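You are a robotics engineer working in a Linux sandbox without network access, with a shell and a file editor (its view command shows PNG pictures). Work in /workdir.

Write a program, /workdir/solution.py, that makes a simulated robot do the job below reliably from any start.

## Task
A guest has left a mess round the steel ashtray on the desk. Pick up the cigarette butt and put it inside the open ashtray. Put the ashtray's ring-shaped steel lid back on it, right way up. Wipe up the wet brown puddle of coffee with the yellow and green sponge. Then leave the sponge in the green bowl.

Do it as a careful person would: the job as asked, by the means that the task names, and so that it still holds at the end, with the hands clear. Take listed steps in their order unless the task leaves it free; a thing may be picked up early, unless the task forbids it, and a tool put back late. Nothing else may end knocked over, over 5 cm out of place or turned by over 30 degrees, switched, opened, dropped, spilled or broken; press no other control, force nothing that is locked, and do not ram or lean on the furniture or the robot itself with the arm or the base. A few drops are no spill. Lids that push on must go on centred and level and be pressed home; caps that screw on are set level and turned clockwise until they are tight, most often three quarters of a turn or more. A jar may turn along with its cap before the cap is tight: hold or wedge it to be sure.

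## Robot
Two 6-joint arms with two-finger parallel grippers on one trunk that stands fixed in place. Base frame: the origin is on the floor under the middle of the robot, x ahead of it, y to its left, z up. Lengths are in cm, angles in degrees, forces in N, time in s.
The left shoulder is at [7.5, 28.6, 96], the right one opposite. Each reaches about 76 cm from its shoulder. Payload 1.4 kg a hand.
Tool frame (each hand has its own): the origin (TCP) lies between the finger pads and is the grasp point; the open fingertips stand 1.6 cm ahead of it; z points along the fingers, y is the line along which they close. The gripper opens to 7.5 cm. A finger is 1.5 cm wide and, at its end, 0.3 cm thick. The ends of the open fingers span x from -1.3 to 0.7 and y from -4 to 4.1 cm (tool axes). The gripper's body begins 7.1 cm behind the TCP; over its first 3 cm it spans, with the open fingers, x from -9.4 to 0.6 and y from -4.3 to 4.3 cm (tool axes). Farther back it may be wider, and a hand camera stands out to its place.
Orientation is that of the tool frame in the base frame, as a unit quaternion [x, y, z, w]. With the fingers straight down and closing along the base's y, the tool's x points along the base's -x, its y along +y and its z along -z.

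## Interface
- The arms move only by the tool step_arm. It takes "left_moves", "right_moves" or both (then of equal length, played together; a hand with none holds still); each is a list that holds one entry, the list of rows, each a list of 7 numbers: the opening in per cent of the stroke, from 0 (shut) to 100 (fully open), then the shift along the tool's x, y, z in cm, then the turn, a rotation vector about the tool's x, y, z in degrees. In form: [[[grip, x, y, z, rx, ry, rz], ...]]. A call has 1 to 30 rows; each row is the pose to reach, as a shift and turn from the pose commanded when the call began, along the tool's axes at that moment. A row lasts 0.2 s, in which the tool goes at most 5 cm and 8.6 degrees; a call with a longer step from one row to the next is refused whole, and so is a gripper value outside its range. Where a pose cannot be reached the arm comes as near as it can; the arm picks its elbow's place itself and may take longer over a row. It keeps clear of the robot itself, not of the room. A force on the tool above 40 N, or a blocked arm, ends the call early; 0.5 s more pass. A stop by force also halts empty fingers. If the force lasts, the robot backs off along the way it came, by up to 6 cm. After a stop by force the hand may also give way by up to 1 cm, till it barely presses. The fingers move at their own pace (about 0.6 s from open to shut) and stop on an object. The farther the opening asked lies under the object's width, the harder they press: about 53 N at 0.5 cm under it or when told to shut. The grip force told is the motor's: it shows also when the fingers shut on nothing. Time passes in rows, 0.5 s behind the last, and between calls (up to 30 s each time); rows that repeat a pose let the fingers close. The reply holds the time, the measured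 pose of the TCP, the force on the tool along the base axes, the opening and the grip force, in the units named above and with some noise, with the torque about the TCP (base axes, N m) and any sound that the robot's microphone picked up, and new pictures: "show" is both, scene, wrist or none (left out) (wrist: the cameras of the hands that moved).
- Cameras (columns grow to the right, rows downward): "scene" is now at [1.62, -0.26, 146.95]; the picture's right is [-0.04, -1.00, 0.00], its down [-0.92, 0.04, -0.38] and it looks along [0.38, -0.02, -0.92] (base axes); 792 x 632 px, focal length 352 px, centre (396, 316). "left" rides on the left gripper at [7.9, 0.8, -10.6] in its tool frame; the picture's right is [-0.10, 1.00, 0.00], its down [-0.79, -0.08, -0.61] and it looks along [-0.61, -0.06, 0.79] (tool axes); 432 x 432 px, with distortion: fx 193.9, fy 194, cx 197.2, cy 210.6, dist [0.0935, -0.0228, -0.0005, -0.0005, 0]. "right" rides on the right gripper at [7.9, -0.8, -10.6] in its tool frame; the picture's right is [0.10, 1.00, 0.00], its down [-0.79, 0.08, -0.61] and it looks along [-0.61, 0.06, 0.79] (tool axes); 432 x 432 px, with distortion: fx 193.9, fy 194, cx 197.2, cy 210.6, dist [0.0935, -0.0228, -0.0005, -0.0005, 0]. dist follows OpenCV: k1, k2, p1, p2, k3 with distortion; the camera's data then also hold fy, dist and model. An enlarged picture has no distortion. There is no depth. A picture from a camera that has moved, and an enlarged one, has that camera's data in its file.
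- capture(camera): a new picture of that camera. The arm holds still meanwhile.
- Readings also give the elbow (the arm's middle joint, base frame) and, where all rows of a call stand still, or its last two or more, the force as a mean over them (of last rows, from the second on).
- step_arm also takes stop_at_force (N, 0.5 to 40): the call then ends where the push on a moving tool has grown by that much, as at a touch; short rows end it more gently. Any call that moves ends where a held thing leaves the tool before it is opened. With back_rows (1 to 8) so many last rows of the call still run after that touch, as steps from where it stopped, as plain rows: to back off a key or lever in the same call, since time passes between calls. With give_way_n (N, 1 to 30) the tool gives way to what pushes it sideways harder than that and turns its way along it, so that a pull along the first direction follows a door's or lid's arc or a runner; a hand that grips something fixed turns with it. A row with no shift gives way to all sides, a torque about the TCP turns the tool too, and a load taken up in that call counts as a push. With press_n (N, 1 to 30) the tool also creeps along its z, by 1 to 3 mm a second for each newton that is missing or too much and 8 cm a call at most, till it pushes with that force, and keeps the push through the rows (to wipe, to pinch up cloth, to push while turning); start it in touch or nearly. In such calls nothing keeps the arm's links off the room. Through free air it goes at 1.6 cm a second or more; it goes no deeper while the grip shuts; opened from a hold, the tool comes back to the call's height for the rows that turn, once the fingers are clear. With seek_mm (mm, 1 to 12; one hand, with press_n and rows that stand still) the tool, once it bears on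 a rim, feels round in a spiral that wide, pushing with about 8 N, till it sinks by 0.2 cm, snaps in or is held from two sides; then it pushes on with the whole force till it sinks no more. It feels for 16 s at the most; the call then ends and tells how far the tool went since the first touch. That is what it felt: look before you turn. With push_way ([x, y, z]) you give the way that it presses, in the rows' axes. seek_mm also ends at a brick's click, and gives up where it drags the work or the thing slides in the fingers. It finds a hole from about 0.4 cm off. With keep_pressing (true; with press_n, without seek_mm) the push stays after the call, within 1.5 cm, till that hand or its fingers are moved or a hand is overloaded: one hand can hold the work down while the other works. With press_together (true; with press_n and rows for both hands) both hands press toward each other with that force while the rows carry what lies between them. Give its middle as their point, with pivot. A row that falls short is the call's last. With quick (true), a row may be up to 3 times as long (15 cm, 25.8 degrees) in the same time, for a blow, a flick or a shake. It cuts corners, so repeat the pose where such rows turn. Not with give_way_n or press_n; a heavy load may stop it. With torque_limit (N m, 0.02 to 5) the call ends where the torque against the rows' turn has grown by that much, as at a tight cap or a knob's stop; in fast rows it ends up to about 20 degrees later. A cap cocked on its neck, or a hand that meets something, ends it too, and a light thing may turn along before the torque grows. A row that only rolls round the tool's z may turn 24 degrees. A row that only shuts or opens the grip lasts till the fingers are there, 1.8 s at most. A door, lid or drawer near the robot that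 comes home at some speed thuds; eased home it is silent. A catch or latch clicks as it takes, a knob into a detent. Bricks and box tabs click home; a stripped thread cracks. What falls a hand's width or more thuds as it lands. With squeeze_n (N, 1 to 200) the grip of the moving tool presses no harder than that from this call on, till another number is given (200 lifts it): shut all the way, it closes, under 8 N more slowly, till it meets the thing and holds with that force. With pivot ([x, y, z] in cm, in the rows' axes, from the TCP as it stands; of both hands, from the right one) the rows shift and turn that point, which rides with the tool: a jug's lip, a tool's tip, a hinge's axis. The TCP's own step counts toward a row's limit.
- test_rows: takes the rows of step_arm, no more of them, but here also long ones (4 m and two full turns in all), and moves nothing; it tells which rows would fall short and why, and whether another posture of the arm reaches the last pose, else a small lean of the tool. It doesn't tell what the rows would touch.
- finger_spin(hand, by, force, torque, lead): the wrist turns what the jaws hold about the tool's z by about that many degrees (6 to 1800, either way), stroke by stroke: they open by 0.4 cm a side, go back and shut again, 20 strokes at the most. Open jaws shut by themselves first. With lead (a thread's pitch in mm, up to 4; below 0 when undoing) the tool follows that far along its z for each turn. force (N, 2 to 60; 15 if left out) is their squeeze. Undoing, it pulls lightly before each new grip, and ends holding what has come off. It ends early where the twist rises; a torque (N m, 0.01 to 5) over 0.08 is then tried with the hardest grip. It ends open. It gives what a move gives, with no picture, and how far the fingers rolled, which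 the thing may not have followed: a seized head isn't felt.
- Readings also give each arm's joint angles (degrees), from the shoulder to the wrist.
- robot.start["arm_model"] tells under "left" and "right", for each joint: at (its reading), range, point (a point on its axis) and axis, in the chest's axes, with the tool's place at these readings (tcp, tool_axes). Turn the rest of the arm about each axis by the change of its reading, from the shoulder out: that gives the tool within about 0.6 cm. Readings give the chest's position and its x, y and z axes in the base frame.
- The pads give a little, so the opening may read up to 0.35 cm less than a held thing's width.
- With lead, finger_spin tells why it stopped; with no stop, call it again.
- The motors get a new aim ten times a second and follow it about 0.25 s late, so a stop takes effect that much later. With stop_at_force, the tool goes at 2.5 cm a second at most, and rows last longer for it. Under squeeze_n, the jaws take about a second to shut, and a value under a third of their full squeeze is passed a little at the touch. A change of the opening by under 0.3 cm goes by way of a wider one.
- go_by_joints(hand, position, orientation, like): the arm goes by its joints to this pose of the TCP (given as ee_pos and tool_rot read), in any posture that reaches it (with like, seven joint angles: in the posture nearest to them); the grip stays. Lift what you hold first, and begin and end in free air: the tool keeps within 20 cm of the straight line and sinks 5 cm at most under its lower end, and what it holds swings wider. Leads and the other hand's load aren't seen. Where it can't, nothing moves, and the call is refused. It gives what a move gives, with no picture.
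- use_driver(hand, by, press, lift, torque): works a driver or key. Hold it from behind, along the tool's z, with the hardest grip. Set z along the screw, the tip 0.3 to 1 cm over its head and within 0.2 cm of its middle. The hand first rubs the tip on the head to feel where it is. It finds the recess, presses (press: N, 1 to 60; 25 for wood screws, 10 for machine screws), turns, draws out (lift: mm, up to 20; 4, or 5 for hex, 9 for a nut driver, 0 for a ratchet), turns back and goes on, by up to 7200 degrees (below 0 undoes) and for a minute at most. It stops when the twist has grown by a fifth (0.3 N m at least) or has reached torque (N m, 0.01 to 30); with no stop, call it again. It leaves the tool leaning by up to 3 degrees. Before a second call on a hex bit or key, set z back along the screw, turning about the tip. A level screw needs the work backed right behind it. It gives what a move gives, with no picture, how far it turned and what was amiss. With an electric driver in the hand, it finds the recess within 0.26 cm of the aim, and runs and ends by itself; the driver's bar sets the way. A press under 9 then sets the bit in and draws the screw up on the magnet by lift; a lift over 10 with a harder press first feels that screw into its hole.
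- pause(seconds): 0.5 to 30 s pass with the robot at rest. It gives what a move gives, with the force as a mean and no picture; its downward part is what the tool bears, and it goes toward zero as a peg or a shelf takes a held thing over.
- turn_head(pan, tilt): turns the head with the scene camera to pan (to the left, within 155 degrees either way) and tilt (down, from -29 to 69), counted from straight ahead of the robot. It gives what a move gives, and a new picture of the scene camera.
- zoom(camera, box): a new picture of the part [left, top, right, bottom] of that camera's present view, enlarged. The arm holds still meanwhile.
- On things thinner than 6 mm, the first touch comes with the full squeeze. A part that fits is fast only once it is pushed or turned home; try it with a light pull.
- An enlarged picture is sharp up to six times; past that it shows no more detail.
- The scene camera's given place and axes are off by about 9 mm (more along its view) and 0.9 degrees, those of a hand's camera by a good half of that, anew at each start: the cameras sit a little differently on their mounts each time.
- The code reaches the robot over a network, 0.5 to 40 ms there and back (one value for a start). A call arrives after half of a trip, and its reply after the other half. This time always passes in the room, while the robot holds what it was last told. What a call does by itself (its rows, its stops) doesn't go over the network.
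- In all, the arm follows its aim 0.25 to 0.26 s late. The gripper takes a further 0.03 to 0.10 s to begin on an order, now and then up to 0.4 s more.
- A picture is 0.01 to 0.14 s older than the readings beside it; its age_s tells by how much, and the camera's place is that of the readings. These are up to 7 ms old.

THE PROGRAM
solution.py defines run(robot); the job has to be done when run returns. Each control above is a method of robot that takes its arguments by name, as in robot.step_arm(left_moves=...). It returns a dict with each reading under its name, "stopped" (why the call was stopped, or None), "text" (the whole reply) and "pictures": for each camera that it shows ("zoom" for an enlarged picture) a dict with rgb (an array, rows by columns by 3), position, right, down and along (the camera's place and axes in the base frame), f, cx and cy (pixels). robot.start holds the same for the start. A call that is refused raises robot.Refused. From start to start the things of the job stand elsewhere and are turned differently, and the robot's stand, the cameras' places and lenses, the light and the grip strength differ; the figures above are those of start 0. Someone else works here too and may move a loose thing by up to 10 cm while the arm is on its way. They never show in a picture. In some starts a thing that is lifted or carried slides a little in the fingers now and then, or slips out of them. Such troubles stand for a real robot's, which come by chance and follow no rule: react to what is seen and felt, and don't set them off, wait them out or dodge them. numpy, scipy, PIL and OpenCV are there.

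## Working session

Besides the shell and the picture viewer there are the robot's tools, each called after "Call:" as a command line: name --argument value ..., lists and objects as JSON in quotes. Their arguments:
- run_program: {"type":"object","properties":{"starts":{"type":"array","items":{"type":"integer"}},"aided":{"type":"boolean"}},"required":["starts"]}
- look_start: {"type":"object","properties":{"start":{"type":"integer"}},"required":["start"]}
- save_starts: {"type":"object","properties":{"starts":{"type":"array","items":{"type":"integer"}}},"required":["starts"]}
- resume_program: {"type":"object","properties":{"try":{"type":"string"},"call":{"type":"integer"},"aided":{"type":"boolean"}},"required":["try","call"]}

Start 0 reads:
t: 0.0
left_ee_pos: [26.43, 7.09, 101.19]
left_tool_rot: [0.002, 1.0, 0.001, 0.003]
left_force: [0.1, -0.5, 0.0]
left_ft_torque: [0.0, -0.01, -0.02]
left_width: 7.52
left_finger_force: 0.0
left_joint angles: [42.9, 14.9, 0.0, 80.3, 84.6, 90.3, 42.7]
left_elbow: [12.55, 23.72, 121.54]
right_ee_pos: [25.29, -47.06, 100.93]
right_tool_rot: [0.001, 1.0, -0.005, 0.0]
right_force: [1.1, 0.2, -0.6]
right_ft_torque: [-0.01, -0.02, -0.02]
right_width: 7.51
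right_finger_force: 0.1
right_joint angles: [-35.5, 4.3, 0.0, 93.5, 81.9, 90.5, -35.4]
right_elbow: [9.01, -32.24, 122.42]
chest position: [-0.0, 0.0, 96.01]
chest axes: [[1.0, 0.0, 0.0], [0.0, 1.0, 0.0], [0.0, 0.0, 1.0]]
head pan, tilt: [-2.3, 67.6]
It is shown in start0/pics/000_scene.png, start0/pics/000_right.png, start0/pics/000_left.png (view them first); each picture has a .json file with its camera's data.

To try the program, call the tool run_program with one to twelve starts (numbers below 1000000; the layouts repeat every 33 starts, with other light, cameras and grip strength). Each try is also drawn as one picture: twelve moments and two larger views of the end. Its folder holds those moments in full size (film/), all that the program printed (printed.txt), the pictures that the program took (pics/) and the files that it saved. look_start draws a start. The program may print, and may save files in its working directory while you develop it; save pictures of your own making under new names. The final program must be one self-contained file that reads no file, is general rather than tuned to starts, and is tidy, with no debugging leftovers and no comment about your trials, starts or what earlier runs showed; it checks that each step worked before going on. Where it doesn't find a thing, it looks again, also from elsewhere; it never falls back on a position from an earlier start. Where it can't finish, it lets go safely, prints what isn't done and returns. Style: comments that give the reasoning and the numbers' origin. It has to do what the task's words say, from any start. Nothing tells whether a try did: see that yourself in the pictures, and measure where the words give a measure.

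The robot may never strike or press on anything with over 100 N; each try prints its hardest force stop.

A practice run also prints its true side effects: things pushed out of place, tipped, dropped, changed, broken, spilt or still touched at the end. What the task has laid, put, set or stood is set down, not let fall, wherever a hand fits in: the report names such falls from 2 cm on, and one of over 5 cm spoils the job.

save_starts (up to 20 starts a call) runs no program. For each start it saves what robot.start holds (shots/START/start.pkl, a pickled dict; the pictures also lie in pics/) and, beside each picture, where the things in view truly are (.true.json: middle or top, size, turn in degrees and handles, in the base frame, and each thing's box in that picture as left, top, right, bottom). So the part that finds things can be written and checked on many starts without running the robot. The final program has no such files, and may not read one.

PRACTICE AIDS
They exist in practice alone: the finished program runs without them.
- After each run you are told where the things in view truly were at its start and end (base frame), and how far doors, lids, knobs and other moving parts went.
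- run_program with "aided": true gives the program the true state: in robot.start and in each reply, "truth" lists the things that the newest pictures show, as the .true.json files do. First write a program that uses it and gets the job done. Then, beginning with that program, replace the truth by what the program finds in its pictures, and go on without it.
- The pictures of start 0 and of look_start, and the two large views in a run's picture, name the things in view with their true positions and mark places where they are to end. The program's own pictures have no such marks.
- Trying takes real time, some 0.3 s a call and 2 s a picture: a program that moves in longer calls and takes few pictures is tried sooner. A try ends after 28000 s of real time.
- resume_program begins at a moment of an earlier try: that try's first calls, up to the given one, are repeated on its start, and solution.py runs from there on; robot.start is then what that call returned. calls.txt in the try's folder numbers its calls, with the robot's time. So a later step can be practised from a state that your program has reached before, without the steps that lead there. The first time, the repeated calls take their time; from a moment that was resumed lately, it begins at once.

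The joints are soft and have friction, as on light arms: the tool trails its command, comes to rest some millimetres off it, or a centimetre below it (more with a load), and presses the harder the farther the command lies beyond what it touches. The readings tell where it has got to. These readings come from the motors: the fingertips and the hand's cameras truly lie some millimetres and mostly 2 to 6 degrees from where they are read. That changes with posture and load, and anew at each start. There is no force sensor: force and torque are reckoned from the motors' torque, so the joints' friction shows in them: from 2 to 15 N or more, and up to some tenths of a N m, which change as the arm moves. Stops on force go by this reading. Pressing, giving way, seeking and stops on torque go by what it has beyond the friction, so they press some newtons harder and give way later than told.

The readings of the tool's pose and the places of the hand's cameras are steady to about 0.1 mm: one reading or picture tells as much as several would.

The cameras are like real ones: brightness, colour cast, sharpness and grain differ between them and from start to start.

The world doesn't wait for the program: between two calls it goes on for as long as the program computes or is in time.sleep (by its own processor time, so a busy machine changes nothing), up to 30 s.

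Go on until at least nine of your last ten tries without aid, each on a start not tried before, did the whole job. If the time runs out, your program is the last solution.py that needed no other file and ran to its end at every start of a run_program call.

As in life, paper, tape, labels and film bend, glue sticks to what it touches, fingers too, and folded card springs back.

```bash
cd /workdir; ls -laR . | head -50; nproc; free -g; python3 -c "import cv2, numpy, scipy; print(cv2.__version__, numpy.__version__, scipy.__version__)"; for f in start0/pics/*.json; do echo $f; cat $f; echo; done
```

```text
.:
total 16
drwxr-xr-x  4 agent agent 4096 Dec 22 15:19 .
drwxr-xr-x 22 root  root  4096 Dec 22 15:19 ..
drwxr-xr-x  2 agent agent 4096 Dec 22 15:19 pics
drwxr-xr-x  3 agent agent 4096 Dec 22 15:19 start0

./pics:
total 8
drwxr-xr-x 2 agent agent 4096 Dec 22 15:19 .
drwxr-xr-x 4 agent agent 4096 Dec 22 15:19 ..

./start0:
total 12
drwxr-xr-x 3 agent agent 4096 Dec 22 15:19 .
drwxr-xr-x 4 agent agent 4096 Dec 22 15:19 ..
drwxr-xr-x 2 agent agent 4096 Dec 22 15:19 pics

./start0/pics:
total 1052
drwxr-xr-x 2 agent agent   4096 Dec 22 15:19 .
drwxr-xr-x 3 agent agent   4096 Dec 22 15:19 ..
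-rw-r--r-- 1 agent agent    276 Jan  1  1970 000_left.json
-rw-r--r-- 1 agent agent 218967 Jan  1  1970 000_left.png
-rw-r--r-- 1 agent agent    276 Jan  1  1970 000_right.json
-rw-r--r-- 1 agent agent 211042 Jan  1  1970 000_right.png
-rw-r--r-- 1 agent agent    195 Jan  1  1970 000_scene.json
-rw-r--r-- 1 agent agent 618602 Jan  1  1970 000_scene.png
2
               total        used        free      shared  buff/cache   available
Mem:               3           0           3           0           0           3
Swap:              0           0           0
4.12.0 2.3.5 1.16.1
start0/pics/000_left.json
{"position": [18.37, 7.79, 111.76], "right": [0.1009, 0.9949, 0.0039], "down": [0.7821, -0.0817, 0.6177], "along": [0.6149, -0.0594, -0.7864], "f": 193.9, "cx": 197.2, "cy": 210.6, "fy": 194.0, "dist": [0.0935, -0.0228, -0.0005, -0.0005, 0], "model": "radial", "age_s": 0.034}
start0/pics/000_right.json
{"position": [17.35, -47.77, 111.58], "right": [-0.0951, 0.9954, -0.0091], "down": [0.787, 0.0808, 0.6116], "along": [0.6096, 0.051, -0.7911], "f": 193.9, "cx": 197.2, "cy": 210.6, "fy": 194.0, "dist": [0.0935, -0.0228, -0.0005, -0.0005, 0], "model": "radial", "age_s": 0.026}
start0/pics/000_scene.json
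{"position": [1.62, -0.26, 146.95], "right": [-0.0407, -0.9992, 0.0], "down": [-0.9238, 0.0376, -0.381], "along": [0.3807, -0.0155, -0.9246], "f": 351.6, "cx": 396.0, "cy": 316.0, "age_s": 0.027}
```

View /workdir/start0/pics/000_scene.png

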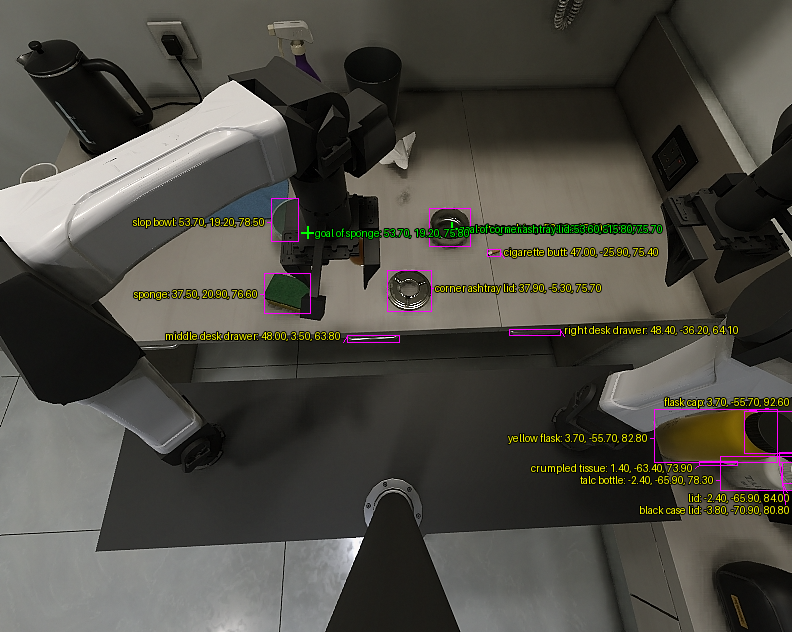

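View /workdir/start0/pics/000_right.png

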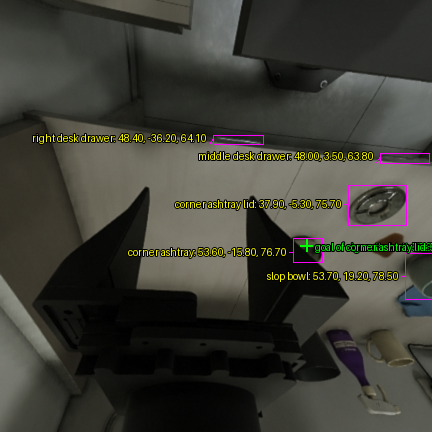

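View /workdir/start0/pics/000_left.png

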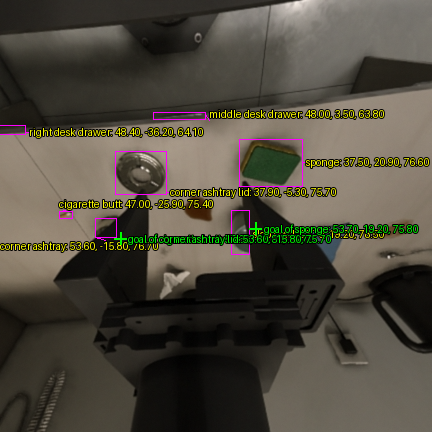

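Call:
save_starts --starts '[0,1,2,3,4,5,6,7,8,9,10,11,12,13,14,15,16,17,18,19]'

```text
shots/0: start.pkl, pics/000_scene.true.json, pics/000_right.true.json, pics/000_left.true.json
shots/1: start.pkl, pics/000_scene.true.json, pics/000_right.true.json, pics/000_left.true.json
shots/2: start.pkl, pics/000_scene.true.json, pics/000_right.true.json, pics/000_left.true.json
shots/3: start.pkl, pics/000_scene.true.json, pics/000_right.true.json, pics/000_left.true.json
shots/4: start.pkl, pics/000_scene.true.json, pics/000_right.true.json, pics/000_left.true.json
shots/5: start.pkl, pics/000_scene.true.json, pics/000_right.true.json, pics/000_left.true.json
shots/6: start.pkl, pics/000_scene.true.json, pics/000_right.true.json, pics/000_left.true.json
shots/7: start.pkl, pics/000_scene.true.json, pics/000_right.true.json, pics/000_left.true.json
shots/8: start.pkl, pics/000_scene.true.json, pics/000_right.true.json, pics/000_left.true.json
shots/9: start.pkl, pics/000_scene.true.json, pics/000_right.true.json, pics/000_left.true.json
shots/10: start.pkl, pics/000_scene.true.json, pics/000_right.true.json, pics/000_left.true.json
shots/11: start.pkl, pics/000_scene.true.json, pics/000_right.true.json, pics/000_left.true.json
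shots/12: start.pkl, pics/000_scene.true.json, pics/000_right.true.json, pics/000_left.true.json
shots/13: start.pkl, pics/000_scene.true.json, pics/000_right.true.json, pics/000_left.true.json
shots/14: start.pkl, pics/000_scene.true.json, pics/000_right.true.json, pics/000_left.true.json
shots/15: start.pkl, pics/000_scene.true.json, pics/000_right.true.json, pics/000_left.true.json
shots/16: start.pkl, pics/000_scene.true.json, pics/000_right.true.json, pics/000_left.true.json
shots/17: start.pkl, pics/000_scene.true.json, pics/000_right.true.json, pics/000_left.true.json
shots/18: start.pkl, pics/000_scene.true.json, pics/000_right.true.json, pics/000_left.true.json
shots/19: start.pkl, pics/000_scene.true.json, pics/000_right.true.json, pics/000_left.true.json
```

```bash
cd /workdir; ls -R shots | head -30; cat shots/0/pics/*scene.true.json; python3 -c "
import pickle
d=pickle.load(open('shots/0/start.pkl','rb'))
for k,v in d.items():
    if k!='pictures': print(k, ':', v)
print({k:{a:(b if a!='rgb' else b.shape) for a,b in v.items()} for k,v in d['pictures'].items()})
"
```

```text
shots:
0
1
10
11
12
13
14
15
16
17
18
19
2
3
4
5
6
7
8
9

shots/0:
pics
start.pkl

shots/0/pics:
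000_left.json
000_left.png
000_left.true.json
{"time_s": 0.0, "things": [{"name": "cigarette butt", "centre": [47.0, -25.9, 75.4], "size": [3.2, 0.9, 0.7], "yaw": 108.0, "tilt": 0, "foot_top_z": [75.0, 75.7], "box": [487, 249, 500, 256]}, {"name": "corner ashtray", "centre": [53.6, -15.8, 76.7], "size": [9.3, 9.3, 3.4], "yaw": 149.0, "tilt": 0, "foot_top_z": [75.0, 78.4], "box": [429, 208, 470, 246]}, {"name": "corner ashtray lid", "centre": [37.9, -5.3, 75.7], "size": [10.1, 10.1, 1.5], "yaw": 171.0, "tilt": 0, "foot_top_z": [75.0, 76.5], "box": [387, 270, 431, 311]}, {"name": "sponge", "centre": [37.5, 20.9, 76.6], "corners": [[38.8, 15.7, 75.3], [41.9, 24.1, 76.7], [36.2, 26.1, 75.3], [33.2, 17.7, 75.3]], "top_z": 78.2, "box": [264, 273, 310, 313]}, {"name": "slop bowl", "centre": [53.7, 19.2, 78.5], "size": [11.6, 11.3, 7.0], "yaw": 179.0, "tilt": 0, "foot_top_z": [75.0, 82.0], "box": [271, 198, 298, 241]}, {"name": "flask cap", "centre": [3.7, -55.7, 92.6], "size": [5.6, 5.6, 2.2], "yaw": -180.0, "tilt": 0, "foot_top_z": [91.5, 93.7], "box": [744, 411, 792, 453]}, {"name": "yellow flask", "centre": [3.7, -55.7, 82.8], "size": [7.6, 7.6, 21.2], "yaw": -180.0, "tilt": 0, "foot_top_z": [72.2, 93.4], "box": [654, 409, 777, 462]}, {"name": "lid", "centre": [-2.4, -65.9, 84.0], "size": [3.4, 3.4, 1.6], "yaw": -130.0, "tilt": 0, "foot_top_z": [83.2, 84.8], "box": [782, 462, 792, 483]}, {"name": "crumpled tissue", "centre": [1.4, -63.4, 73.9], "corners": [[1.2, -67.6, 74.5], [4.9, -65.7, 75.7], [3.9, -59.4, 73.8], [-0.6, -59.7, 74.2]], "top_z": 77.2, "own_corners": [[-0.3, -59.6, 76.3], [3.9, -59.4, 73.8], [4.9, -65.7, 75.7], [1.1, -66.8, 77.2]], "lies_open": 0.55, "box": [699, 461, 737, 465]}, {"name": "talc bottle", "centre": [-2.4, -65.9, 78.3], "size": [5.4, 5.4, 12.3],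 "yaw": -130.0, "tilt": 0, "foot_top_z": [72.2, 84.5], "box": [720, 456, 792, 490]}, {"name": "black case lid", "centre": [-3.8, -70.9, 80.8], "moves": "turns", "axis": [1.0, 0.0, 0.0], "pivot": [-3.8, -72.8, 79.2], "now": -0.0, "shut_open": [0.0, 120.0], "box": [779, 452, 792, 462]}, {"name": "middle desk drawer", "centre": [48.0, 3.5, 63.8], "handles": [[30.1, 3.5, 65.4]], "moves": "slides", "axis": [-1.0, 0.0, 0.0], "now": 0.0, "shut_open": [0.0, 29.0], "box": [347, 335, 399, 342]}, {"name": "right desk drawer", "centre": [48.4, -36.2, 64.1], "handles": [[30.1, -36.2, 65.4]], "moves": "slides", "axis": [-1.0, 0.0, 0.0], "now": 0.0, "shut_open": [0.0, 29.0], "box": [509, 329, 560, 335]}]}stopped : None
text : t: 0.0
left_ee_pos: [26.43, 7.09, 101.19]
left_tool_rot: [0.002, 1.0, 0.001, 0.003]
left_force: [0.1, -0.5, 0.0]
left_ft_torque: [0.0, -0.01, -0.02]
left_width: 7.52
left_finger_force: 0.0
left_joint angles: [42.9, 14.9, 0.0, 80.3, 84.6, 90.3, 42.7]
left_elbow: [12.55, 23.72, 121.54]
right_ee_pos: [25.29, -47.06, 100.93]
right_tool_rot: [0.001, 1.0, -0.005, 0.0]
right_force: [1.1, 0.2, -0.6]
right_ft_torque: [-0.01, -0.02, -0.02]
right_width: 7.51
right_finger_force: 0.1
right_joint angles: [-35.5, 4.3, 0.0, 93.5, 81.9, 90.5, -35.4]
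right_elbow: [9.01, -32.24, 122.42]
chest position: [-0.0, 0.0, 96.01]
chest axes: [[1.0, 0.0, 0.0], [0.0, 1.0, 0.0], [0.0, 0.0, 1.0]]
head pan, tilt: [-2.3, 67.6]
t : 0.0
left_ee_pos : [26.43, 7.09, 101.19]
left_tool_rot : [0.002, 1.0, 0.001, 0.003]
left_force : [0.1, -0.5, 0.0]
left_ft_torque : [0.0, -0.01, -0.02]
left_width : 7.52
left_finger_force : 0.0
left_joint angles : [42.9, 14.9, 0.0, 80.3, 84.6, 90.3, 42.7]
left_elbow : [12.55, 23.72, 121.54]
right_ee_pos : [25.29, -47.06, 100.93]
right_tool_rot : [0.001, 1.0, -0.005, 0.0]
right_force : [1.1, 0.2, -0.6]
right_ft_torque : [-0.01, -0.02, -0.02]
right_width : 7.51
right_finger_force : 0.1
right_joint angles : [-35.5, 4.3, 0.0, 93.5, 81.9, 90.5, -35.4]
right_elbow : [9.01, -32.24, 122.42]
chest position : [-0.0, 0.0, 96.01]
chest axes : [[1.0, 0.0, 0.0], [0.0, 1.0, 0.0], [0.0, 0.0, 1.0]]
head pan, tilt : [-2.3, 67.6]
arm_model : {'left': {'at': [42.89, 14.88, 0.0, 80.34, 84.56, 90.34, 42.72], 'range': [[-148.0, 173.0], [-88.0, 118.0], [0.0, 0.0], [2.0, 175.0], [-88.0, 88.0], [2.0, 178.0], [-118.0, 118.0]], 'point': [[6.0, 30.0, -4.09], [7.46, 28.64, 0.0], [7.46, 28.64, 0.0], [12.43, 24.02, 25.51], [30.71, 7.05, 29.26], [33.63, 4.34, 21.87], [30.75, 7.04, 18.33]], 'axis': [[0.0, 0.0, -1.0], [0.6806, 0.7327, 0.0], [0.0, 0.0, 0.0], [0.6806, 0.7327, 0.0], [0.6806, 0.7327, 0.0], [0.7327, -0.6805, 0.0038], [-0.0068, -0.0017, 1.0]], 'slides': [False, False, False, False, False, False, False], 'tcp': [26.44, 7.07, 5.2], 'tool_axes': [[-1.0, 0.0028, -0.0068], [0.0028, 1.0, 0.0017], [0.0068, 0.0017, -1.0]]}, 'right': {'at': [-35.47, 4.27, 0.0, 93.48, 81.91, 90.5, -35.37], 'range': [[-148.0, 173.0], [-88.0, 118.0], [0.0, 0.0], [2.0, 175.0], [-88.0, 88.0], [2.0, 178.0], [-118.0, 118.0]], 'point': [[6.0, -30.0, -4.09], [7.63,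 -31.16, 0.0], [7.63, -31.16, 0.0], [9.23, -32.3, 26.33], [29.66, -46.85, 28.97], [32.91, -49.17, 21.59], [29.7, -46.92, 18.04]], 'axis': [[0.0, 0.0, 1.0], [0.5802, 0.8145, 0.0], [0.0, 0.0, 0.0], [0.5802, 0.8145, 0.0], [0.5802, 0.8145, 0.0], [-0.8144, 0.5802, -0.006], [-0.0001, -0.0105, -0.9999]], 'slides': [False, False, False, False, False, False, False], 'tcp': [25.29, -47.05, 4.94], 'tool_axes': [[-1.0, 0.0017, 0.0001], [0.0017, 0.9999, -0.0105], [-0.0001, -0.0105, -0.9999]]}}
{'scene': {'position': array([  1.62,  -0.26, 146.95]), 'right': array([-0.0407, -0.9992,  0.    ]), 'down': array([-0.9238,  0.0376, -0.381 ]), 'along': array([ 0.3807, -0.0155, -0.9246]), 'f': 351.6, 'cx': 396.0, 'cy': 316.0, 'age_s': 0.027, 'rgb': (632, 792, 3)}, 'right': {'position': array([ 17.35, -47.77, 111.58]), 'right': array([-0.0951,  0.9954, -0.0091]), 'down': array([0.787 , 0.0808, 0.6116]), 'along': array([ 0.6096,  0.051 , -0.7911]), 'f': 193.9, 'cx': 197.2, 'cy': 210.6, 'fy': 194.0, 'dist': array([ 0.0935, -0.0228, -0.0005, -0.0005,  0.    ]), 'model': 'radial', 'age_s': 0.026, 'rgb': (432, 432, 3)}, 'left': {'position': array([ 18.37,   7.79, 111.76]), 'right': array([0.1009, 0.9949, 0.0039]), 'down': array([ 0.7821, -0.0817,  0.6177]), 'along': array([ 0.6149, -0.0594, -0.7864]), 'f': 193.9, 'cx': 197.2, 'cy': 210.6, 'fy': 194.0, 'dist': array([ 0.0935, -0.0228, -0.0005, -0.0005,  0.    ]), 'model': 'radial', 'age_s': 0.034, 'rgb': (432, 432, 3)}}
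```

```bash
cd /workdir; mkdir -p dev; cat > dev/summ.py <<'E'
import json,glob,pickle,sys,numpy as np,cv2
ims=[]
for s in range(20):
    d=pickle.load(open(f'shots/{s}/start.pkl','rb'))
    T={}
    for f in glob.glob(f'shots/{s}/pics/*.true.json'):
        for t in json.load(open(f))['things']: T[t['name']]=t
    print('==',s,d['left_ee_pos'],d['right_ee_pos'],d['head pan, tilt'],d['pictures']['scene']['position'],d['pictures']['scene']['f'],d['pictures']['left']['f'],d['chest position'])
    for n,t in T.items():
        if any(k in n for k in ['butt','ashtray','sponge','bowl','pudd','coffee']):
            print('   ',n,{k:v for k,v in t.items() if k not in('name','box')})
    print('   others:',[n for n in T if not any(k in n for k in ['butt','ashtray','sponge','bowl','pudd','coffee'])])
    im=d['pictures']['scene']['rgb'][:,:,::-1].copy()
    cv2.putText(im,str(s),(10,30),0,1,(0,255,255),2)
    ims.append(im[:440])
for k in range(0,20,6):
    x=ims[k:k+6]
    while len(x)%2: x.append(x[0]*0)
    cv2.imwrite(f'dev/m{k}.png',np.vstack([np.hstack(x[i:i+2]) for i in range(0,len(x),2)]))
E
python3 dev/summ.py
```

```text
== 0 [26.43, 7.09, 101.19] [25.29, -47.06, 100.93] [-2.3, 67.6] [  1.62  -0.26 146.95] 351.6 193.9 [-0.0, 0.0, 96.01]
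    cigarette butt {'centre': [47.0, -25.9, 75.4], 'size': [3.2, 0.9, 0.7], 'yaw': 108.0, 'tilt': 0, 'foot_top_z': [75.0, 75.7]}
    corner ashtray {'centre': [53.6, -15.8, 76.7], 'size': [9.3, 9.3, 3.4], 'yaw': 149.0, 'tilt': 0, 'foot_top_z': [75.0, 78.4]}
    corner ashtray lid {'centre': [37.9, -5.3, 75.7], 'size': [10.1, 10.1, 1.5], 'yaw': 171.0, 'tilt': 0, 'foot_top_z': [75.0, 76.5]}
    sponge {'centre': [37.5, 20.9, 76.6], 'corners': [[38.8, 15.7, 75.3], [41.9, 24.1, 76.7], [36.2, 26.1, 75.3], [33.2, 17.7, 75.3]], 'top_z': 78.2}
    slop bowl {'centre': [53.7, 19.2, 78.5], 'size': [11.6, 11.3, 7.0], 'yaw': 179.0, 'tilt': 0, 'foot_top_z': [75.0, 82.0]}
   others: ['flask cap', 'yellow flask', 'lid', 'crumpled tissue', 'talc bottle', 'black case lid', 'middle desk drawer', 'right desk drawer']
== 1 [26.32, 7.01, 101.24] [29.73, -14.58, 101.12] [-15.5, 64.8] [  1.8   -1.78 147.26] 305.9 193.9 [0.01, -0.01, 95.99]
    cigarette butt {'centre': [35.5, -19.9, 75.4], 'size': [3.2, 0.9, 0.7], 'yaw': -174.0, 'tilt': 0, 'foot_top_z': [75.0, 75.7]}
    corner ashtray {'centre': [48.1, -20.4, 76.7], 'size': [9.3, 9.3, 3.4], 'yaw': 90.0, 'tilt': 0, 'foot_top_z': [75.0, 78.4]}
    corner ashtray lid {'centre': [35.0, -6.3, 75.7], 'size': [10.1, 10.1, 1.5], 'yaw': -25.0, 'tilt': 0, 'foot_top_z': [75.0, 76.5]}
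    sponge {'centre': [33.8, 12.6, 76.6], 'corners': [[31.9, 7.6, 76.7], [39.2, 12.7, 77.9], [35.7, 17.6, 75.3], [28.4, 12.5, 75.3]], 'top_z': 78.2}
    slop bowl {'centre': [60.9, 18.7, 78.7], 'size': [11.6, 11.3, 7.0], 'yaw': -25.0, 'tilt': 3, 'foot_top_z': [74.8, 82.6]}
   others: ['middle desk drawer']
== 2 [25.58, 9.88, 101.16] [24.31, -48.37, 100.98] [-6.7, 65.8] [  1.86  -0.76 147.16] 344.4 193.9 [-0.01, -0.0, 95.99]
    cigarette butt {'centre': [47.2, -13.3, 75.4], 'size': [3.2, 0.9, 0.7], 'yaw': 76.0, 'tilt': 0, 'foot_top_z': [75.0, 75.7]}
    corner ashtray {'centre': [53.3, -23.8, 76.7], 'size': [9.3, 9.3, 3.4], 'yaw': 17.0, 'tilt': 0, 'foot_top_z': [75.0, 78.4]}
    corner ashtray lid {'centre': [34.2, -6.2, 75.7], 'size': [10.1, 10.1, 1.5], 'yaw': 143.0, 'tilt': 0, 'foot_top_z': [75.0, 76.5]}
    sponge {'centre': [33.1, 11.8, 76.6], 'corners': [[32.3, 6.5, 75.3], [37.7, 9.0, 75.3], [34.0, 17.1, 76.7], [28.5, 14.6, 75.3]], 'top_z': 78.2}
    slop bowl {'centre': [53.5, 18.0, 78.5], 'size': [11.6, 11.3, 7.0], 'yaw': 111.0, 'tilt': 0, 'foot_top_z': [75.0, 82.0]}
   others: ['flask cap', 'yellow flask', 'crumpled tissue', 'talc bottle', 'right desk drawer', 'middle desk drawer']
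== 3 [25.67, 9.32, 101.2] [23.56, -49.26, 101.04] [5.9, 61.6] [  2.45   0.72 147.64] 309.9 193.9 [0.0, -0.01, 96.01]
    cigarette butt {'centre': [49.0, -21.8, 75.4], 'size': [3.2, 0.9, 0.7], 'yaw': -25.0, 'tilt': 0, 'foot_top_z': [75.0, 75.7]}
    corner ashtray {'centre': [66.5, -21.1, 76.7], 'size': [9.3, 9.3, 3.4], 'yaw': 169.0, 'tilt': 0, 'foot_top_z': [75.0, 78.4]}
    corner ashtray lid {'centre': [41.5, -13.0, 75.7], 'size': [10.1, 10.1, 1.5], 'yaw': -178.0, 'tilt': 0, 'foot_top_z': [75.0, 76.5]}
    sponge {'centre': [39.2, 14.7, 76.6], 'corners': [[43.2, 11.0, 75.3], [44.1, 16.9, 75.3], [35.3, 18.4, 77.9], [34.3, 12.4, 75.3]], 'top_z': 78.2}
    slop bowl {'centre': [51.6, 14.2, 78.5], 'size': [11.6, 11.3, 7.0], 'yaw': -90.0, 'tilt': 0, 'foot_top_z': [75.0, 82.0]}
   others: ['yellow flask', 'crumpled tissue']
== 4 [30.71, 25.17, 101.22] [28.95, -41.91, 100.99] [12.0, 49.3] [  3.81   1.78 149.33] 311.5 193.9 [-0.01, -0.01, 96.0]
    cigarette butt {'centre': [50.3, -5.5, 75.4], 'size': [3.2, 0.9, 0.7], 'yaw': 47.0, 'tilt': 0, 'foot_top_z': [75.0, 75.7]}
    corner ashtray {'centre': [59.8, -0.3, 76.7], 'size': [9.3, 9.3, 3.4], 'yaw': -29.0, 'tilt': 0, 'foot_top_z': [75.0, 78.4]}
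    corner ashtray lid {'centre': [37.2, 8.3, 75.7], 'size': [10.1, 10.1, 1.5], 'yaw': 172.0, 'tilt': 0, 'foot_top_z': [75.0, 76.5]}
    sponge {'centre': [40.2, 34.1, 76.6], 'corners': [[43.0, 29.5, 75.3], [45.5, 34.9, 76.7], [37.4, 38.7, 77.9], [34.9, 33.3, 75.3]], 'top_z': 78.2}
    slop bowl {'centre': [58.2, 24.5, 78.5], 'size': [11.6, 11.3, 7.0], 'yaw': -27.0, 'tilt': 0, 'foot_top_z': [75.0, 82.0]}
   others: ['yellow flask', 'right desk drawer', 'middle desk drawer']
== 5 [25.97, 8.33, 101.18] [26.0, -46.95, 101.03] [6.3, 55.4] [  3.24   0.86 148.46] 393.6 193.9 [-0.02, 0.0, 95.99]
    cigarette butt {'centre': [49.9, -18.5, 75.4], 'size': [3.2, 0.9, 0.7], 'yaw': 62.0, 'tilt': 0, 'foot_top_z': [75.0, 75.7]}
    corner ashtray {'centre': [59.8, -12.3, 76.7], 'size': [9.3, 9.3, 3.4], 'yaw': -96.0, 'tilt': 0, 'foot_top_z': [75.0, 78.4]}
    corner ashtray lid {'centre': [41.3, -4.0, 75.7], 'size': [10.1, 10.1, 1.5], 'yaw': -169.0, 'tilt': 0, 'foot_top_z': [75.0, 76.5]}
    sponge {'centre': [40.2, 24.0, 76.6], 'corners': [[36.5, 20.1, 75.3], [45.2, 22.0, 75.3], [44.0, 27.9, 75.3], [35.2, 26.0, 76.7]], 'top_z': 78.2}
    slop bowl {'centre': [69.8, 13.4, 78.5], 'size': [11.6, 11.3, 7.0], 'yaw': 156.0, 'tilt': 0, 'foot_top_z': [75.0, 82.0]}
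   others: ['yellow flask']
== 6 [26.73, 6.14, 101.17] [24.65, -48.28, 100.93] [2.0, 56.0] [  3.22   0.27 148.38] 403.7 193.9 [-0.02, -0.01, 95.98]
    cigarette butt {'centre': [42.1, -31.1, 75.4], 'size': [3.2, 0.9, 0.7], 'yaw': -57.0, 'tilt': 0, 'foot_top_z': [75.0, 75.7]}
    corner ashtray {'centre': [52.1, -19.7, 76.7], 'size': [9.3, 9.3, 3.4], 'yaw': -25.0, 'tilt': 0, 'foot_top_z': [75.0, 78.4]}
    corner ashtray lid {'centre': [35.2, -5.5, 75.7], 'size': [10.1, 10.1, 1.5], 'yaw': -54.0, 'tilt': 0, 'foot_top_z': [75.0, 76.5]}
    sponge {'centre': [35.9, 8.7, 76.6], 'corners': [[33.5, 3.8, 75.3], [41.3, 8.3, 75.3], [38.3, 13.5, 75.3], [30.5, 9.1, 76.7]], 'top_z': 78.2}
    slop bowl {'centre': [43.2, 30.9, 78.5], 'size': [11.6, 11.3, 7.0], 'yaw': 161.0, 'tilt': 0, 'foot_top_z': [75.0, 82.0]}
   others: ['yellow flask', 'middle desk drawer']
== 7 [28.69, 16.78, 101.18] [30.51, -13.23, 101.19] [15.9, 58.3] [  2.64   2.06 148.07] 361.3 193.9 [-0.01, -0.0, 96.0]
    cigarette butt {'centre': [36.6, -20.9, 75.4], 'size': [3.2, 0.9, 0.7], 'yaw': 44.0, 'tilt': 0, 'foot_top_z': [75.0, 75.7]}
    corner ashtray {'centre': [57.9, -12.2, 76.7], 'size': [9.3, 9.3, 3.4], 'yaw': -115.0, 'tilt': 0, 'foot_top_z': [75.0, 78.4]}
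    corner ashtray lid {'centre': [41.5, -1.7, 75.7], 'size': [10.1, 10.1, 1.5], 'yaw': 101.0, 'tilt': 0, 'foot_top_z': [75.0, 76.5]}
    sponge {'centre': [39.5, 29.0, 76.6], 'corners': [[41.2, 23.9, 75.3], [43.6, 32.5, 76.7], [37.8, 34.1, 75.3], [35.5, 25.4, 75.3]], 'top_z': 78.2}
    slop bowl {'centre': [67.5, 31.5, 78.9], 'size': [11.6, 11.3, 7.0], 'yaw': -106.0, 'tilt': 1, 'foot_top_z': [75.3, 82.6]}
   others: []
== 8 [25.46, 9.73, 101.09] [24.88, -47.88, 101.21] [9.5, 53.5] [  3.42   1.34 148.73] 410.5 193.9 [0.01, -0.01, 96.0]
    cigarette butt {'centre': [46.8, -26.3, 75.4], 'size': [3.2, 0.9, 0.7], 'yaw': 38.0, 'tilt': 0, 'foot_top_z': [75.0, 75.7]}
    corner ashtray {'centre': [57.6, -17.1, 76.7], 'size': [9.3, 9.3, 3.4], 'yaw': 93.0, 'tilt': 0, 'foot_top_z': [75.0, 78.4]}
    corner ashtray lid {'centre': [40.9, -10.0, 75.7], 'size': [10.1, 10.1, 1.5], 'yaw': 173.0, 'tilt': 0, 'foot_top_z': [75.0, 76.5]}
    sponge {'centre': [39.9, 16.8, 76.6], 'corners': [[40.0, 11.4, 75.3], [44.9, 14.8, 76.7], [39.8, 22.2, 77.9], [34.9, 18.7, 75.3]], 'top_z': 78.2}
    slop bowl {'centre': [57.5, 24.0, 78.5], 'size': [11.6, 11.3, 7.0], 'yaw': -123.0, 'tilt': 0, 'foot_top_z': [75.0, 82.0]}
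   others: ['yellow flask']
== 9 [28.85, 16.96, 101.2] [26.92, -45.75, 100.97] [-8.8, 64.4] [  2.02  -1.02 147.31] 297.5 193.9 [0.01, 0.01, 96.0]
    cigarette butt {'centre': [40.6, -28.0, 75.4], 'size': [3.2, 0.9, 0.7], 'yaw': -125.0, 'tilt': 0, 'foot_top_z': [75.0, 75.7]}
    corner ashtray {'centre': [62.8, -12.3, 76.7], 'size': [9.3, 9.3, 3.4], 'yaw': 91.0, 'tilt': 0, 'foot_top_z': [75.0, 78.4]}
    corner ashtray lid {'centre': [44.2, 4.9, 75.7], 'size': [10.1, 10.1, 1.5], 'yaw': -32.0, 'tilt': 0, 'foot_top_z': [75.0, 76.5]}
    sponge {'centre': [41.8, 26.8, 76.6], 'corners': [[43.2, 21.6, 76.7], [46.1, 30.1, 77.9], [40.4, 32.0, 75.3], [37.5, 23.5, 75.3]], 'top_z': 78.2}
    slop bowl {'centre': [67.7, 28.3, 78.7], 'size': [11.6, 11.3, 7.0], 'yaw': 100.0, 'tilt': 4, 'foot_top_z': [74.7, 82.8]}
   others: ['flask cap', 'yellow flask', 'lid', 'crumpled tissue', 'talc bottle', 'black case lid', 'black flip-top case']
== 10 [30.14, 13.94, 101.2] [26.4, -46.34, 101.0] [14.2, 55.7] [  3.02   1.93 148.42] 327.8 193.9 [-0.01, -0.0, 96.0]
    cigarette butt {'centre': [53.4, -20.6, 75.4], 'size': [3.2, 0.9, 0.7], 'yaw': -20.0, 'tilt': 0, 'foot_top_z': [75.0, 75.7]}
    corner ashtray {'centre': [55.3, -11.7, 76.7], 'size': [9.3, 9.3, 3.4], 'yaw': -32.0, 'tilt': 0, 'foot_top_z': [75.0, 78.4]}
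    corner ashtray lid {'centre': [33.5, 1.1, 75.7], 'size': [10.1, 10.1, 1.5], 'yaw': 101.0, 'tilt': 0, 'foot_top_z': [75.0, 76.5]}
    sponge {'centre': [49.9, 17.4, 76.6], 'corners': [[47.4, 12.6, 75.3], [53.3, 13.2, 75.3], [52.4, 22.1, 77.9], [46.5, 21.5, 75.3]], 'top_z': 78.2}
    slop bowl {'centre': [65.9, 21.8, 78.7], 'size': [11.6, 11.3, 7.0], 'yaw': -114.0, 'tilt': 3, 'foot_top_z': [74.8, 82.6]}
   others: ['yellow flask', 'middle desk drawer', 'right desk drawer']
== 11 [28.88, 16.65, 101.16] [28.11, -43.78, 100.85] [14.3, 47.2] [  3.95   2.17 149.67] 355.0 193.9 [-0.0, 0.01, 96.0]
    cigarette butt {'centre': [40.8, -18.2, 75.4], 'size': [3.2, 0.9, 0.7], 'yaw': -110.0, 'tilt': 0, 'foot_top_z': [75.0, 75.7]}
    corner ashtray {'centre': [52.9, -11.6, 76.7], 'size': [9.3, 9.3, 3.4], 'yaw': -120.0, 'tilt': 0, 'foot_top_z': [75.0, 78.4]}
    corner ashtray lid {'centre': [39.6, 11.2, 75.7], 'size': [10.1, 10.1, 1.5], 'yaw': -117.0, 'tilt': 0, 'foot_top_z': [75.0, 76.5]}
    sponge {'centre': [42.1, 32.7, 76.6], 'corners': [[44.8, 28.0, 76.7], [45.4, 36.9, 75.3], [39.5, 37.4, 76.7], [38.8, 28.4, 77.9]], 'top_z': 78.2}
    slop bowl {'centre': [67.3, 28.5, 78.7], 'size': [11.6, 11.3, 7.0], 'yaw': 158.0, 'tilt': 4, 'foot_top_z': [74.8, 82.7]}
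   others: []
== 12 [30.67, 13.06, 101.23] [30.56, -13.33, 101.24] [-5.7, 64.1] [  2.1   -0.67 147.34] 374.3 193.9 [0.0, -0.0, 96.0]
    cigarette butt {'centre': [39.3, -37.2, 75.4], 'size': [3.2, 0.9, 0.7], 'yaw': 6.0, 'tilt': 0, 'foot_top_z': [75.0, 75.7]}
    corner ashtray {'centre': [59.3, -16.1, 76.7], 'size': [9.3, 9.3, 3.4], 'yaw': 110.0, 'tilt': 0, 'foot_top_z': [75.0, 78.4]}
    corner ashtray lid {'centre': [40.4, -7.1, 75.7], 'size': [10.1, 10.1, 1.5], 'yaw': 44.0, 'tilt': 0, 'foot_top_z': [75.0, 76.5]}
    sponge {'centre': [37.4, 19.7, 76.6], 'corners': [[35.5, 14.6, 75.3], [42.8, 19.9, 76.7], [39.3, 24.7, 75.3], [32.0, 19.5, 75.3]], 'top_z': 78.2}
    slop bowl {'centre': [55.4, 25.3, 78.5], 'size': [11.6, 11.3, 7.0], 'yaw': -41.0, 'tilt': 0, 'foot_top_z': [75.0, 82.0]}
   others: []
== 13 [30.53, 13.7, 101.19] [27.44, -44.68, 100.97] [5.0, 56.0] [  3.19   0.68 148.38] 390.5 193.9 [-0.01, 0.01, 96.0]
    cigarette butt {'centre': [48.7, -24.5, 75.4], 'size': [3.2, 0.9, 0.7], 'yaw': 30.0, 'tilt': 0, 'foot_top_z': [75.0, 75.7]}
    corner ashtray {'centre': [60.3, -5.8, 76.7], 'size': [9.3, 9.3, 3.4], 'yaw': 138.0, 'tilt': 0, 'foot_top_z': [75.0, 78.4]}
    corner ashtray lid {'centre': [34.7, -1.6, 75.7], 'size': [10.1, 10.1, 1.5], 'yaw': -165.0, 'tilt': 0, 'foot_top_z': [75.0, 76.5]}
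    sponge {'centre': [41.6, 27.1, 76.6], 'corners': [[40.2, 21.9, 75.3], [45.8, 23.8, 75.3], [43.1, 32.3, 76.7], [37.4, 30.4, 75.3]], 'top_z': 78.2}
    slop bowl {'centre': [57.4, 31.2, 78.7], 'size': [11.6, 11.3, 7.0], 'yaw': 169.0, 'tilt': 3, 'foot_top_z': [74.8, 82.6]}
   others: ['yellow flask', 'middle desk drawer', 'right desk drawer']
== 14 [30.29, 13.65, 101.22] [26.16, -46.11, 100.95] [-3.2, 52.2] [  3.66  -0.45 148.91] 350.6 193.9 [-0.0, -0.01, 96.0]
    cigarette butt {'centre': [44.9, -19.0, 75.4], 'size': [3.2, 0.9, 0.7], 'yaw': -91.0, 'tilt': 0, 'foot_top_z': [75.0, 75.7]}
    corner ashtray {'centre': [57.5, -11.0, 76.7], 'size': [9.3, 9.3, 3.4], 'yaw': 99.0, 'tilt': 0, 'foot_top_z': [75.0, 78.4]}
    corner ashtray lid {'centre': [41.3, -6.0, 75.7], 'size': [10.1, 10.1, 1.5], 'yaw': 167.0, 'tilt': 0, 'foot_top_z': [75.0, 76.5]}
    sponge {'centre': [39.6, 18.6, 76.6], 'corners': [[35.5, 15.1, 75.3], [44.4, 16.1, 75.3], [43.7, 22.0, 75.3], [34.8, 21.1, 76.7]], 'top_z': 78.2}
    slop bowl {'centre': [60.9, 23.6, 78.7], 'size': [11.6, 11.3, 7.0], 'yaw': 9.0, 'tilt': 3, 'foot_top_z': [74.7, 82.7]}
   others: ['flask cap', 'yellow flask', 'crumpled tissue', 'talc bottle', 'middle desk drawer', 'right desk drawer']
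== 15 [26.2, 7.97, 101.2] [29.61, -15.67, 101.52] [-13.5, 64.2] [  1.94  -1.57 147.33] 397.5 193.9 [0.01, -0.0, 96.0]
    cigarette butt {'centre': [32.7, -37.1, 75.4], 'size': [3.2, 0.9, 0.7], 'yaw': 178.0, 'tilt': 0, 'foot_top_z': [75.0, 75.7]}
    corner ashtray {'centre': [52.0, -11.8, 76.7], 'size': [9.3, 9.3, 3.4], 'yaw': 2.0, 'tilt': 0, 'foot_top_z': [75.0, 78.4]}
    corner ashtray lid {'centre': [35.5, 1.1, 75.7], 'size': [10.1, 10.1, 1.5], 'yaw': 12.0, 'tilt': 0, 'foot_top_z': [75.0, 76.5]}
    sponge {'centre': [36.0, 12.5, 76.6], 'corners': [[31.7, 9.2, 75.3], [40.6, 9.8, 76.7], [40.3, 15.7, 75.3], [31.3, 15.2, 75.3]], 'top_z': 78.2}
    slop bowl {'centre': [59.9, 16.9, 78.7], 'size': [11.6, 11.3, 7.0], 'yaw': 165.0, 'tilt': 2, 'foot_top_z': [74.8, 82.5]}
   others: ['middle desk drawer']
== 16 [30.12, 13.99, 101.22] [28.95, -16.45, 101.12] [7.7, 51.2] [  3.71   1.12 149.06] 399.9 193.9 [0.0, -0.0, 96.01]
    cigarette butt {'centre': [39.2, -24.8, 75.4], 'size': [3.2, 0.9, 0.7], 'yaw': 88.0, 'tilt': 0, 'foot_top_z': [75.0, 75.7]}
    corner ashtray {'centre': [53.8, -15.1, 76.7], 'size': [9.3, 9.3, 3.4], 'yaw': -60.0, 'tilt': 0, 'foot_top_z': [75.0, 78.4]}
    corner ashtray lid {'centre': [38.8, -7.7, 75.7], 'size': [10.1, 10.1, 1.5], 'yaw': -53.0, 'tilt': 0, 'foot_top_z': [75.0, 76.5]}
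    sponge {'centre': [43.8, 29.4, 76.6], 'corners': [[39.5, 26.2, 75.3], [48.4, 26.6, 75.3], [48.2, 32.6, 76.7], [39.2, 32.2, 77.9]], 'top_z': 78.2}
    slop bowl {'centre': [63.4, 18.5, 78.5], 'size': [11.6, 11.3, 7.0], 'yaw': 168.0, 'tilt': 0, 'foot_top_z': [75.0, 82.0]}
   others: []
== 17 [25.84, 8.98, 101.16] [25.28, -47.0, 101.03] [10.3, 59.6] [  2.63   1.32 147.89] 357.4 193.9 [-0.03, -0.01, 96.02]
    cigarette butt {'centre': [43.4, -27.7, 75.4], 'size': [3.2, 0.9, 0.7], 'yaw': 43.0, 'tilt': 0, 'foot_top_z': [75.0, 75.7]}
    corner ashtray {'centre': [49.3, -17.9, 76.7], 'size': [9.3, 9.3, 3.4], 'yaw': 88.0, 'tilt': 0, 'foot_top_z': [75.0, 78.4]}
    corner ashtray lid {'centre': [37.7, 1.6, 75.7], 'size': [10.1, 10.1, 1.5], 'yaw': -87.0, 'tilt': 0, 'foot_top_z': [75.0, 76.5]}
    sponge {'centre': [40.1, 22.9, 76.6], 'corners': [[39.4, 17.6, 77.9], [44.8, 20.2, 75.3], [40.8, 28.2, 75.3], [35.4, 25.6, 76.7]], 'top_z': 78.2}
    slop bowl {'centre': [68.0, 20.7, 78.9], 'size': [11.6, 11.3, 7.0], 'yaw': 89.0, 'tilt': 2, 'foot_top_z': [75.1, 82.7]}
   others: ['yellow flask', 'crumpled tissue']
== 18 [25.84, 8.5, 101.14] [32.46, -22.38, 101.16] [3.1, 60.4] [  2.64   0.4  147.81] 393.9 193.9 [-0.01, 0.01, 95.99]
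    cigarette butt {'centre': [42.5, -30.7, 75.4], 'size': [3.2, 0.9, 0.7], 'yaw': -38.0, 'tilt': 0, 'foot_top_z': [75.0, 75.7]}
    corner ashtray {'centre': [54.7, -18.6, 76.7], 'size': [9.3, 9.3, 3.4], 'yaw': -173.0, 'tilt': 0, 'foot_top_z': [75.0, 78.4]}
    corner ashtray lid {'centre': [38.9, -16.0, 75.7], 'size': [10.1, 10.1, 1.5], 'yaw': 11.0, 'tilt': 0, 'foot_top_z': [75.0, 76.5]}
    sponge {'centre': [38.2, 17.2, 76.6], 'corners': [[39.0, 11.9, 76.7], [43.4, 15.9, 75.3], [37.4, 22.5, 75.3], [33.0, 18.5, 75.3]], 'top_z': 78.2}
    slop bowl {'centre': [63.4, 17.7, 78.6], 'size': [11.6, 11.3, 7.0], 'yaw': -161.0, 'tilt': 2, 'foot_top_z': [74.8, 82.4]}
   others: []
== 19 [29.83, 15.09, 101.19] [26.16, -7.38, 101.19] [11.1, 58.2] [  2.79   1.45 148.08] 375.0 193.9 [0.01, 0.01, 96.0]
    cigarette butt {'centre': [34.5, -17.0, 75.4], 'size': [3.2, 0.9, 0.7], 'yaw': -28.0, 'tilt': 0, 'foot_top_z': [75.0, 75.7]}
    corner ashtray {'centre': [56.0, -9.5, 76.7], 'size': [9.3, 9.3, 3.4], 'yaw': -65.0, 'tilt': 0, 'foot_top_z': [75.0, 78.4]}
    corner ashtray lid {'centre': [35.9, -3.6, 75.7], 'size': [10.1, 10.1, 1.5], 'yaw': -139.0, 'tilt': 0, 'foot_top_z': [75.0, 76.5]}
    sponge {'centre': [38.7, 20.3, 76.6], 'corners': [[38.9, 14.9, 75.3], [43.6, 22.5, 75.3], [38.6, 25.7, 75.3], [33.8, 18.1, 76.7]], 'top_z': 78.2}
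    slop bowl {'centre': [63.4, 25.2, 78.5], 'size': [11.6, 11.3, 7.0], 'yaw': 0.0, 'tilt': 0, 'foot_top_z': [75.0, 82.0]}
   others: ['middle desk drawer']
```

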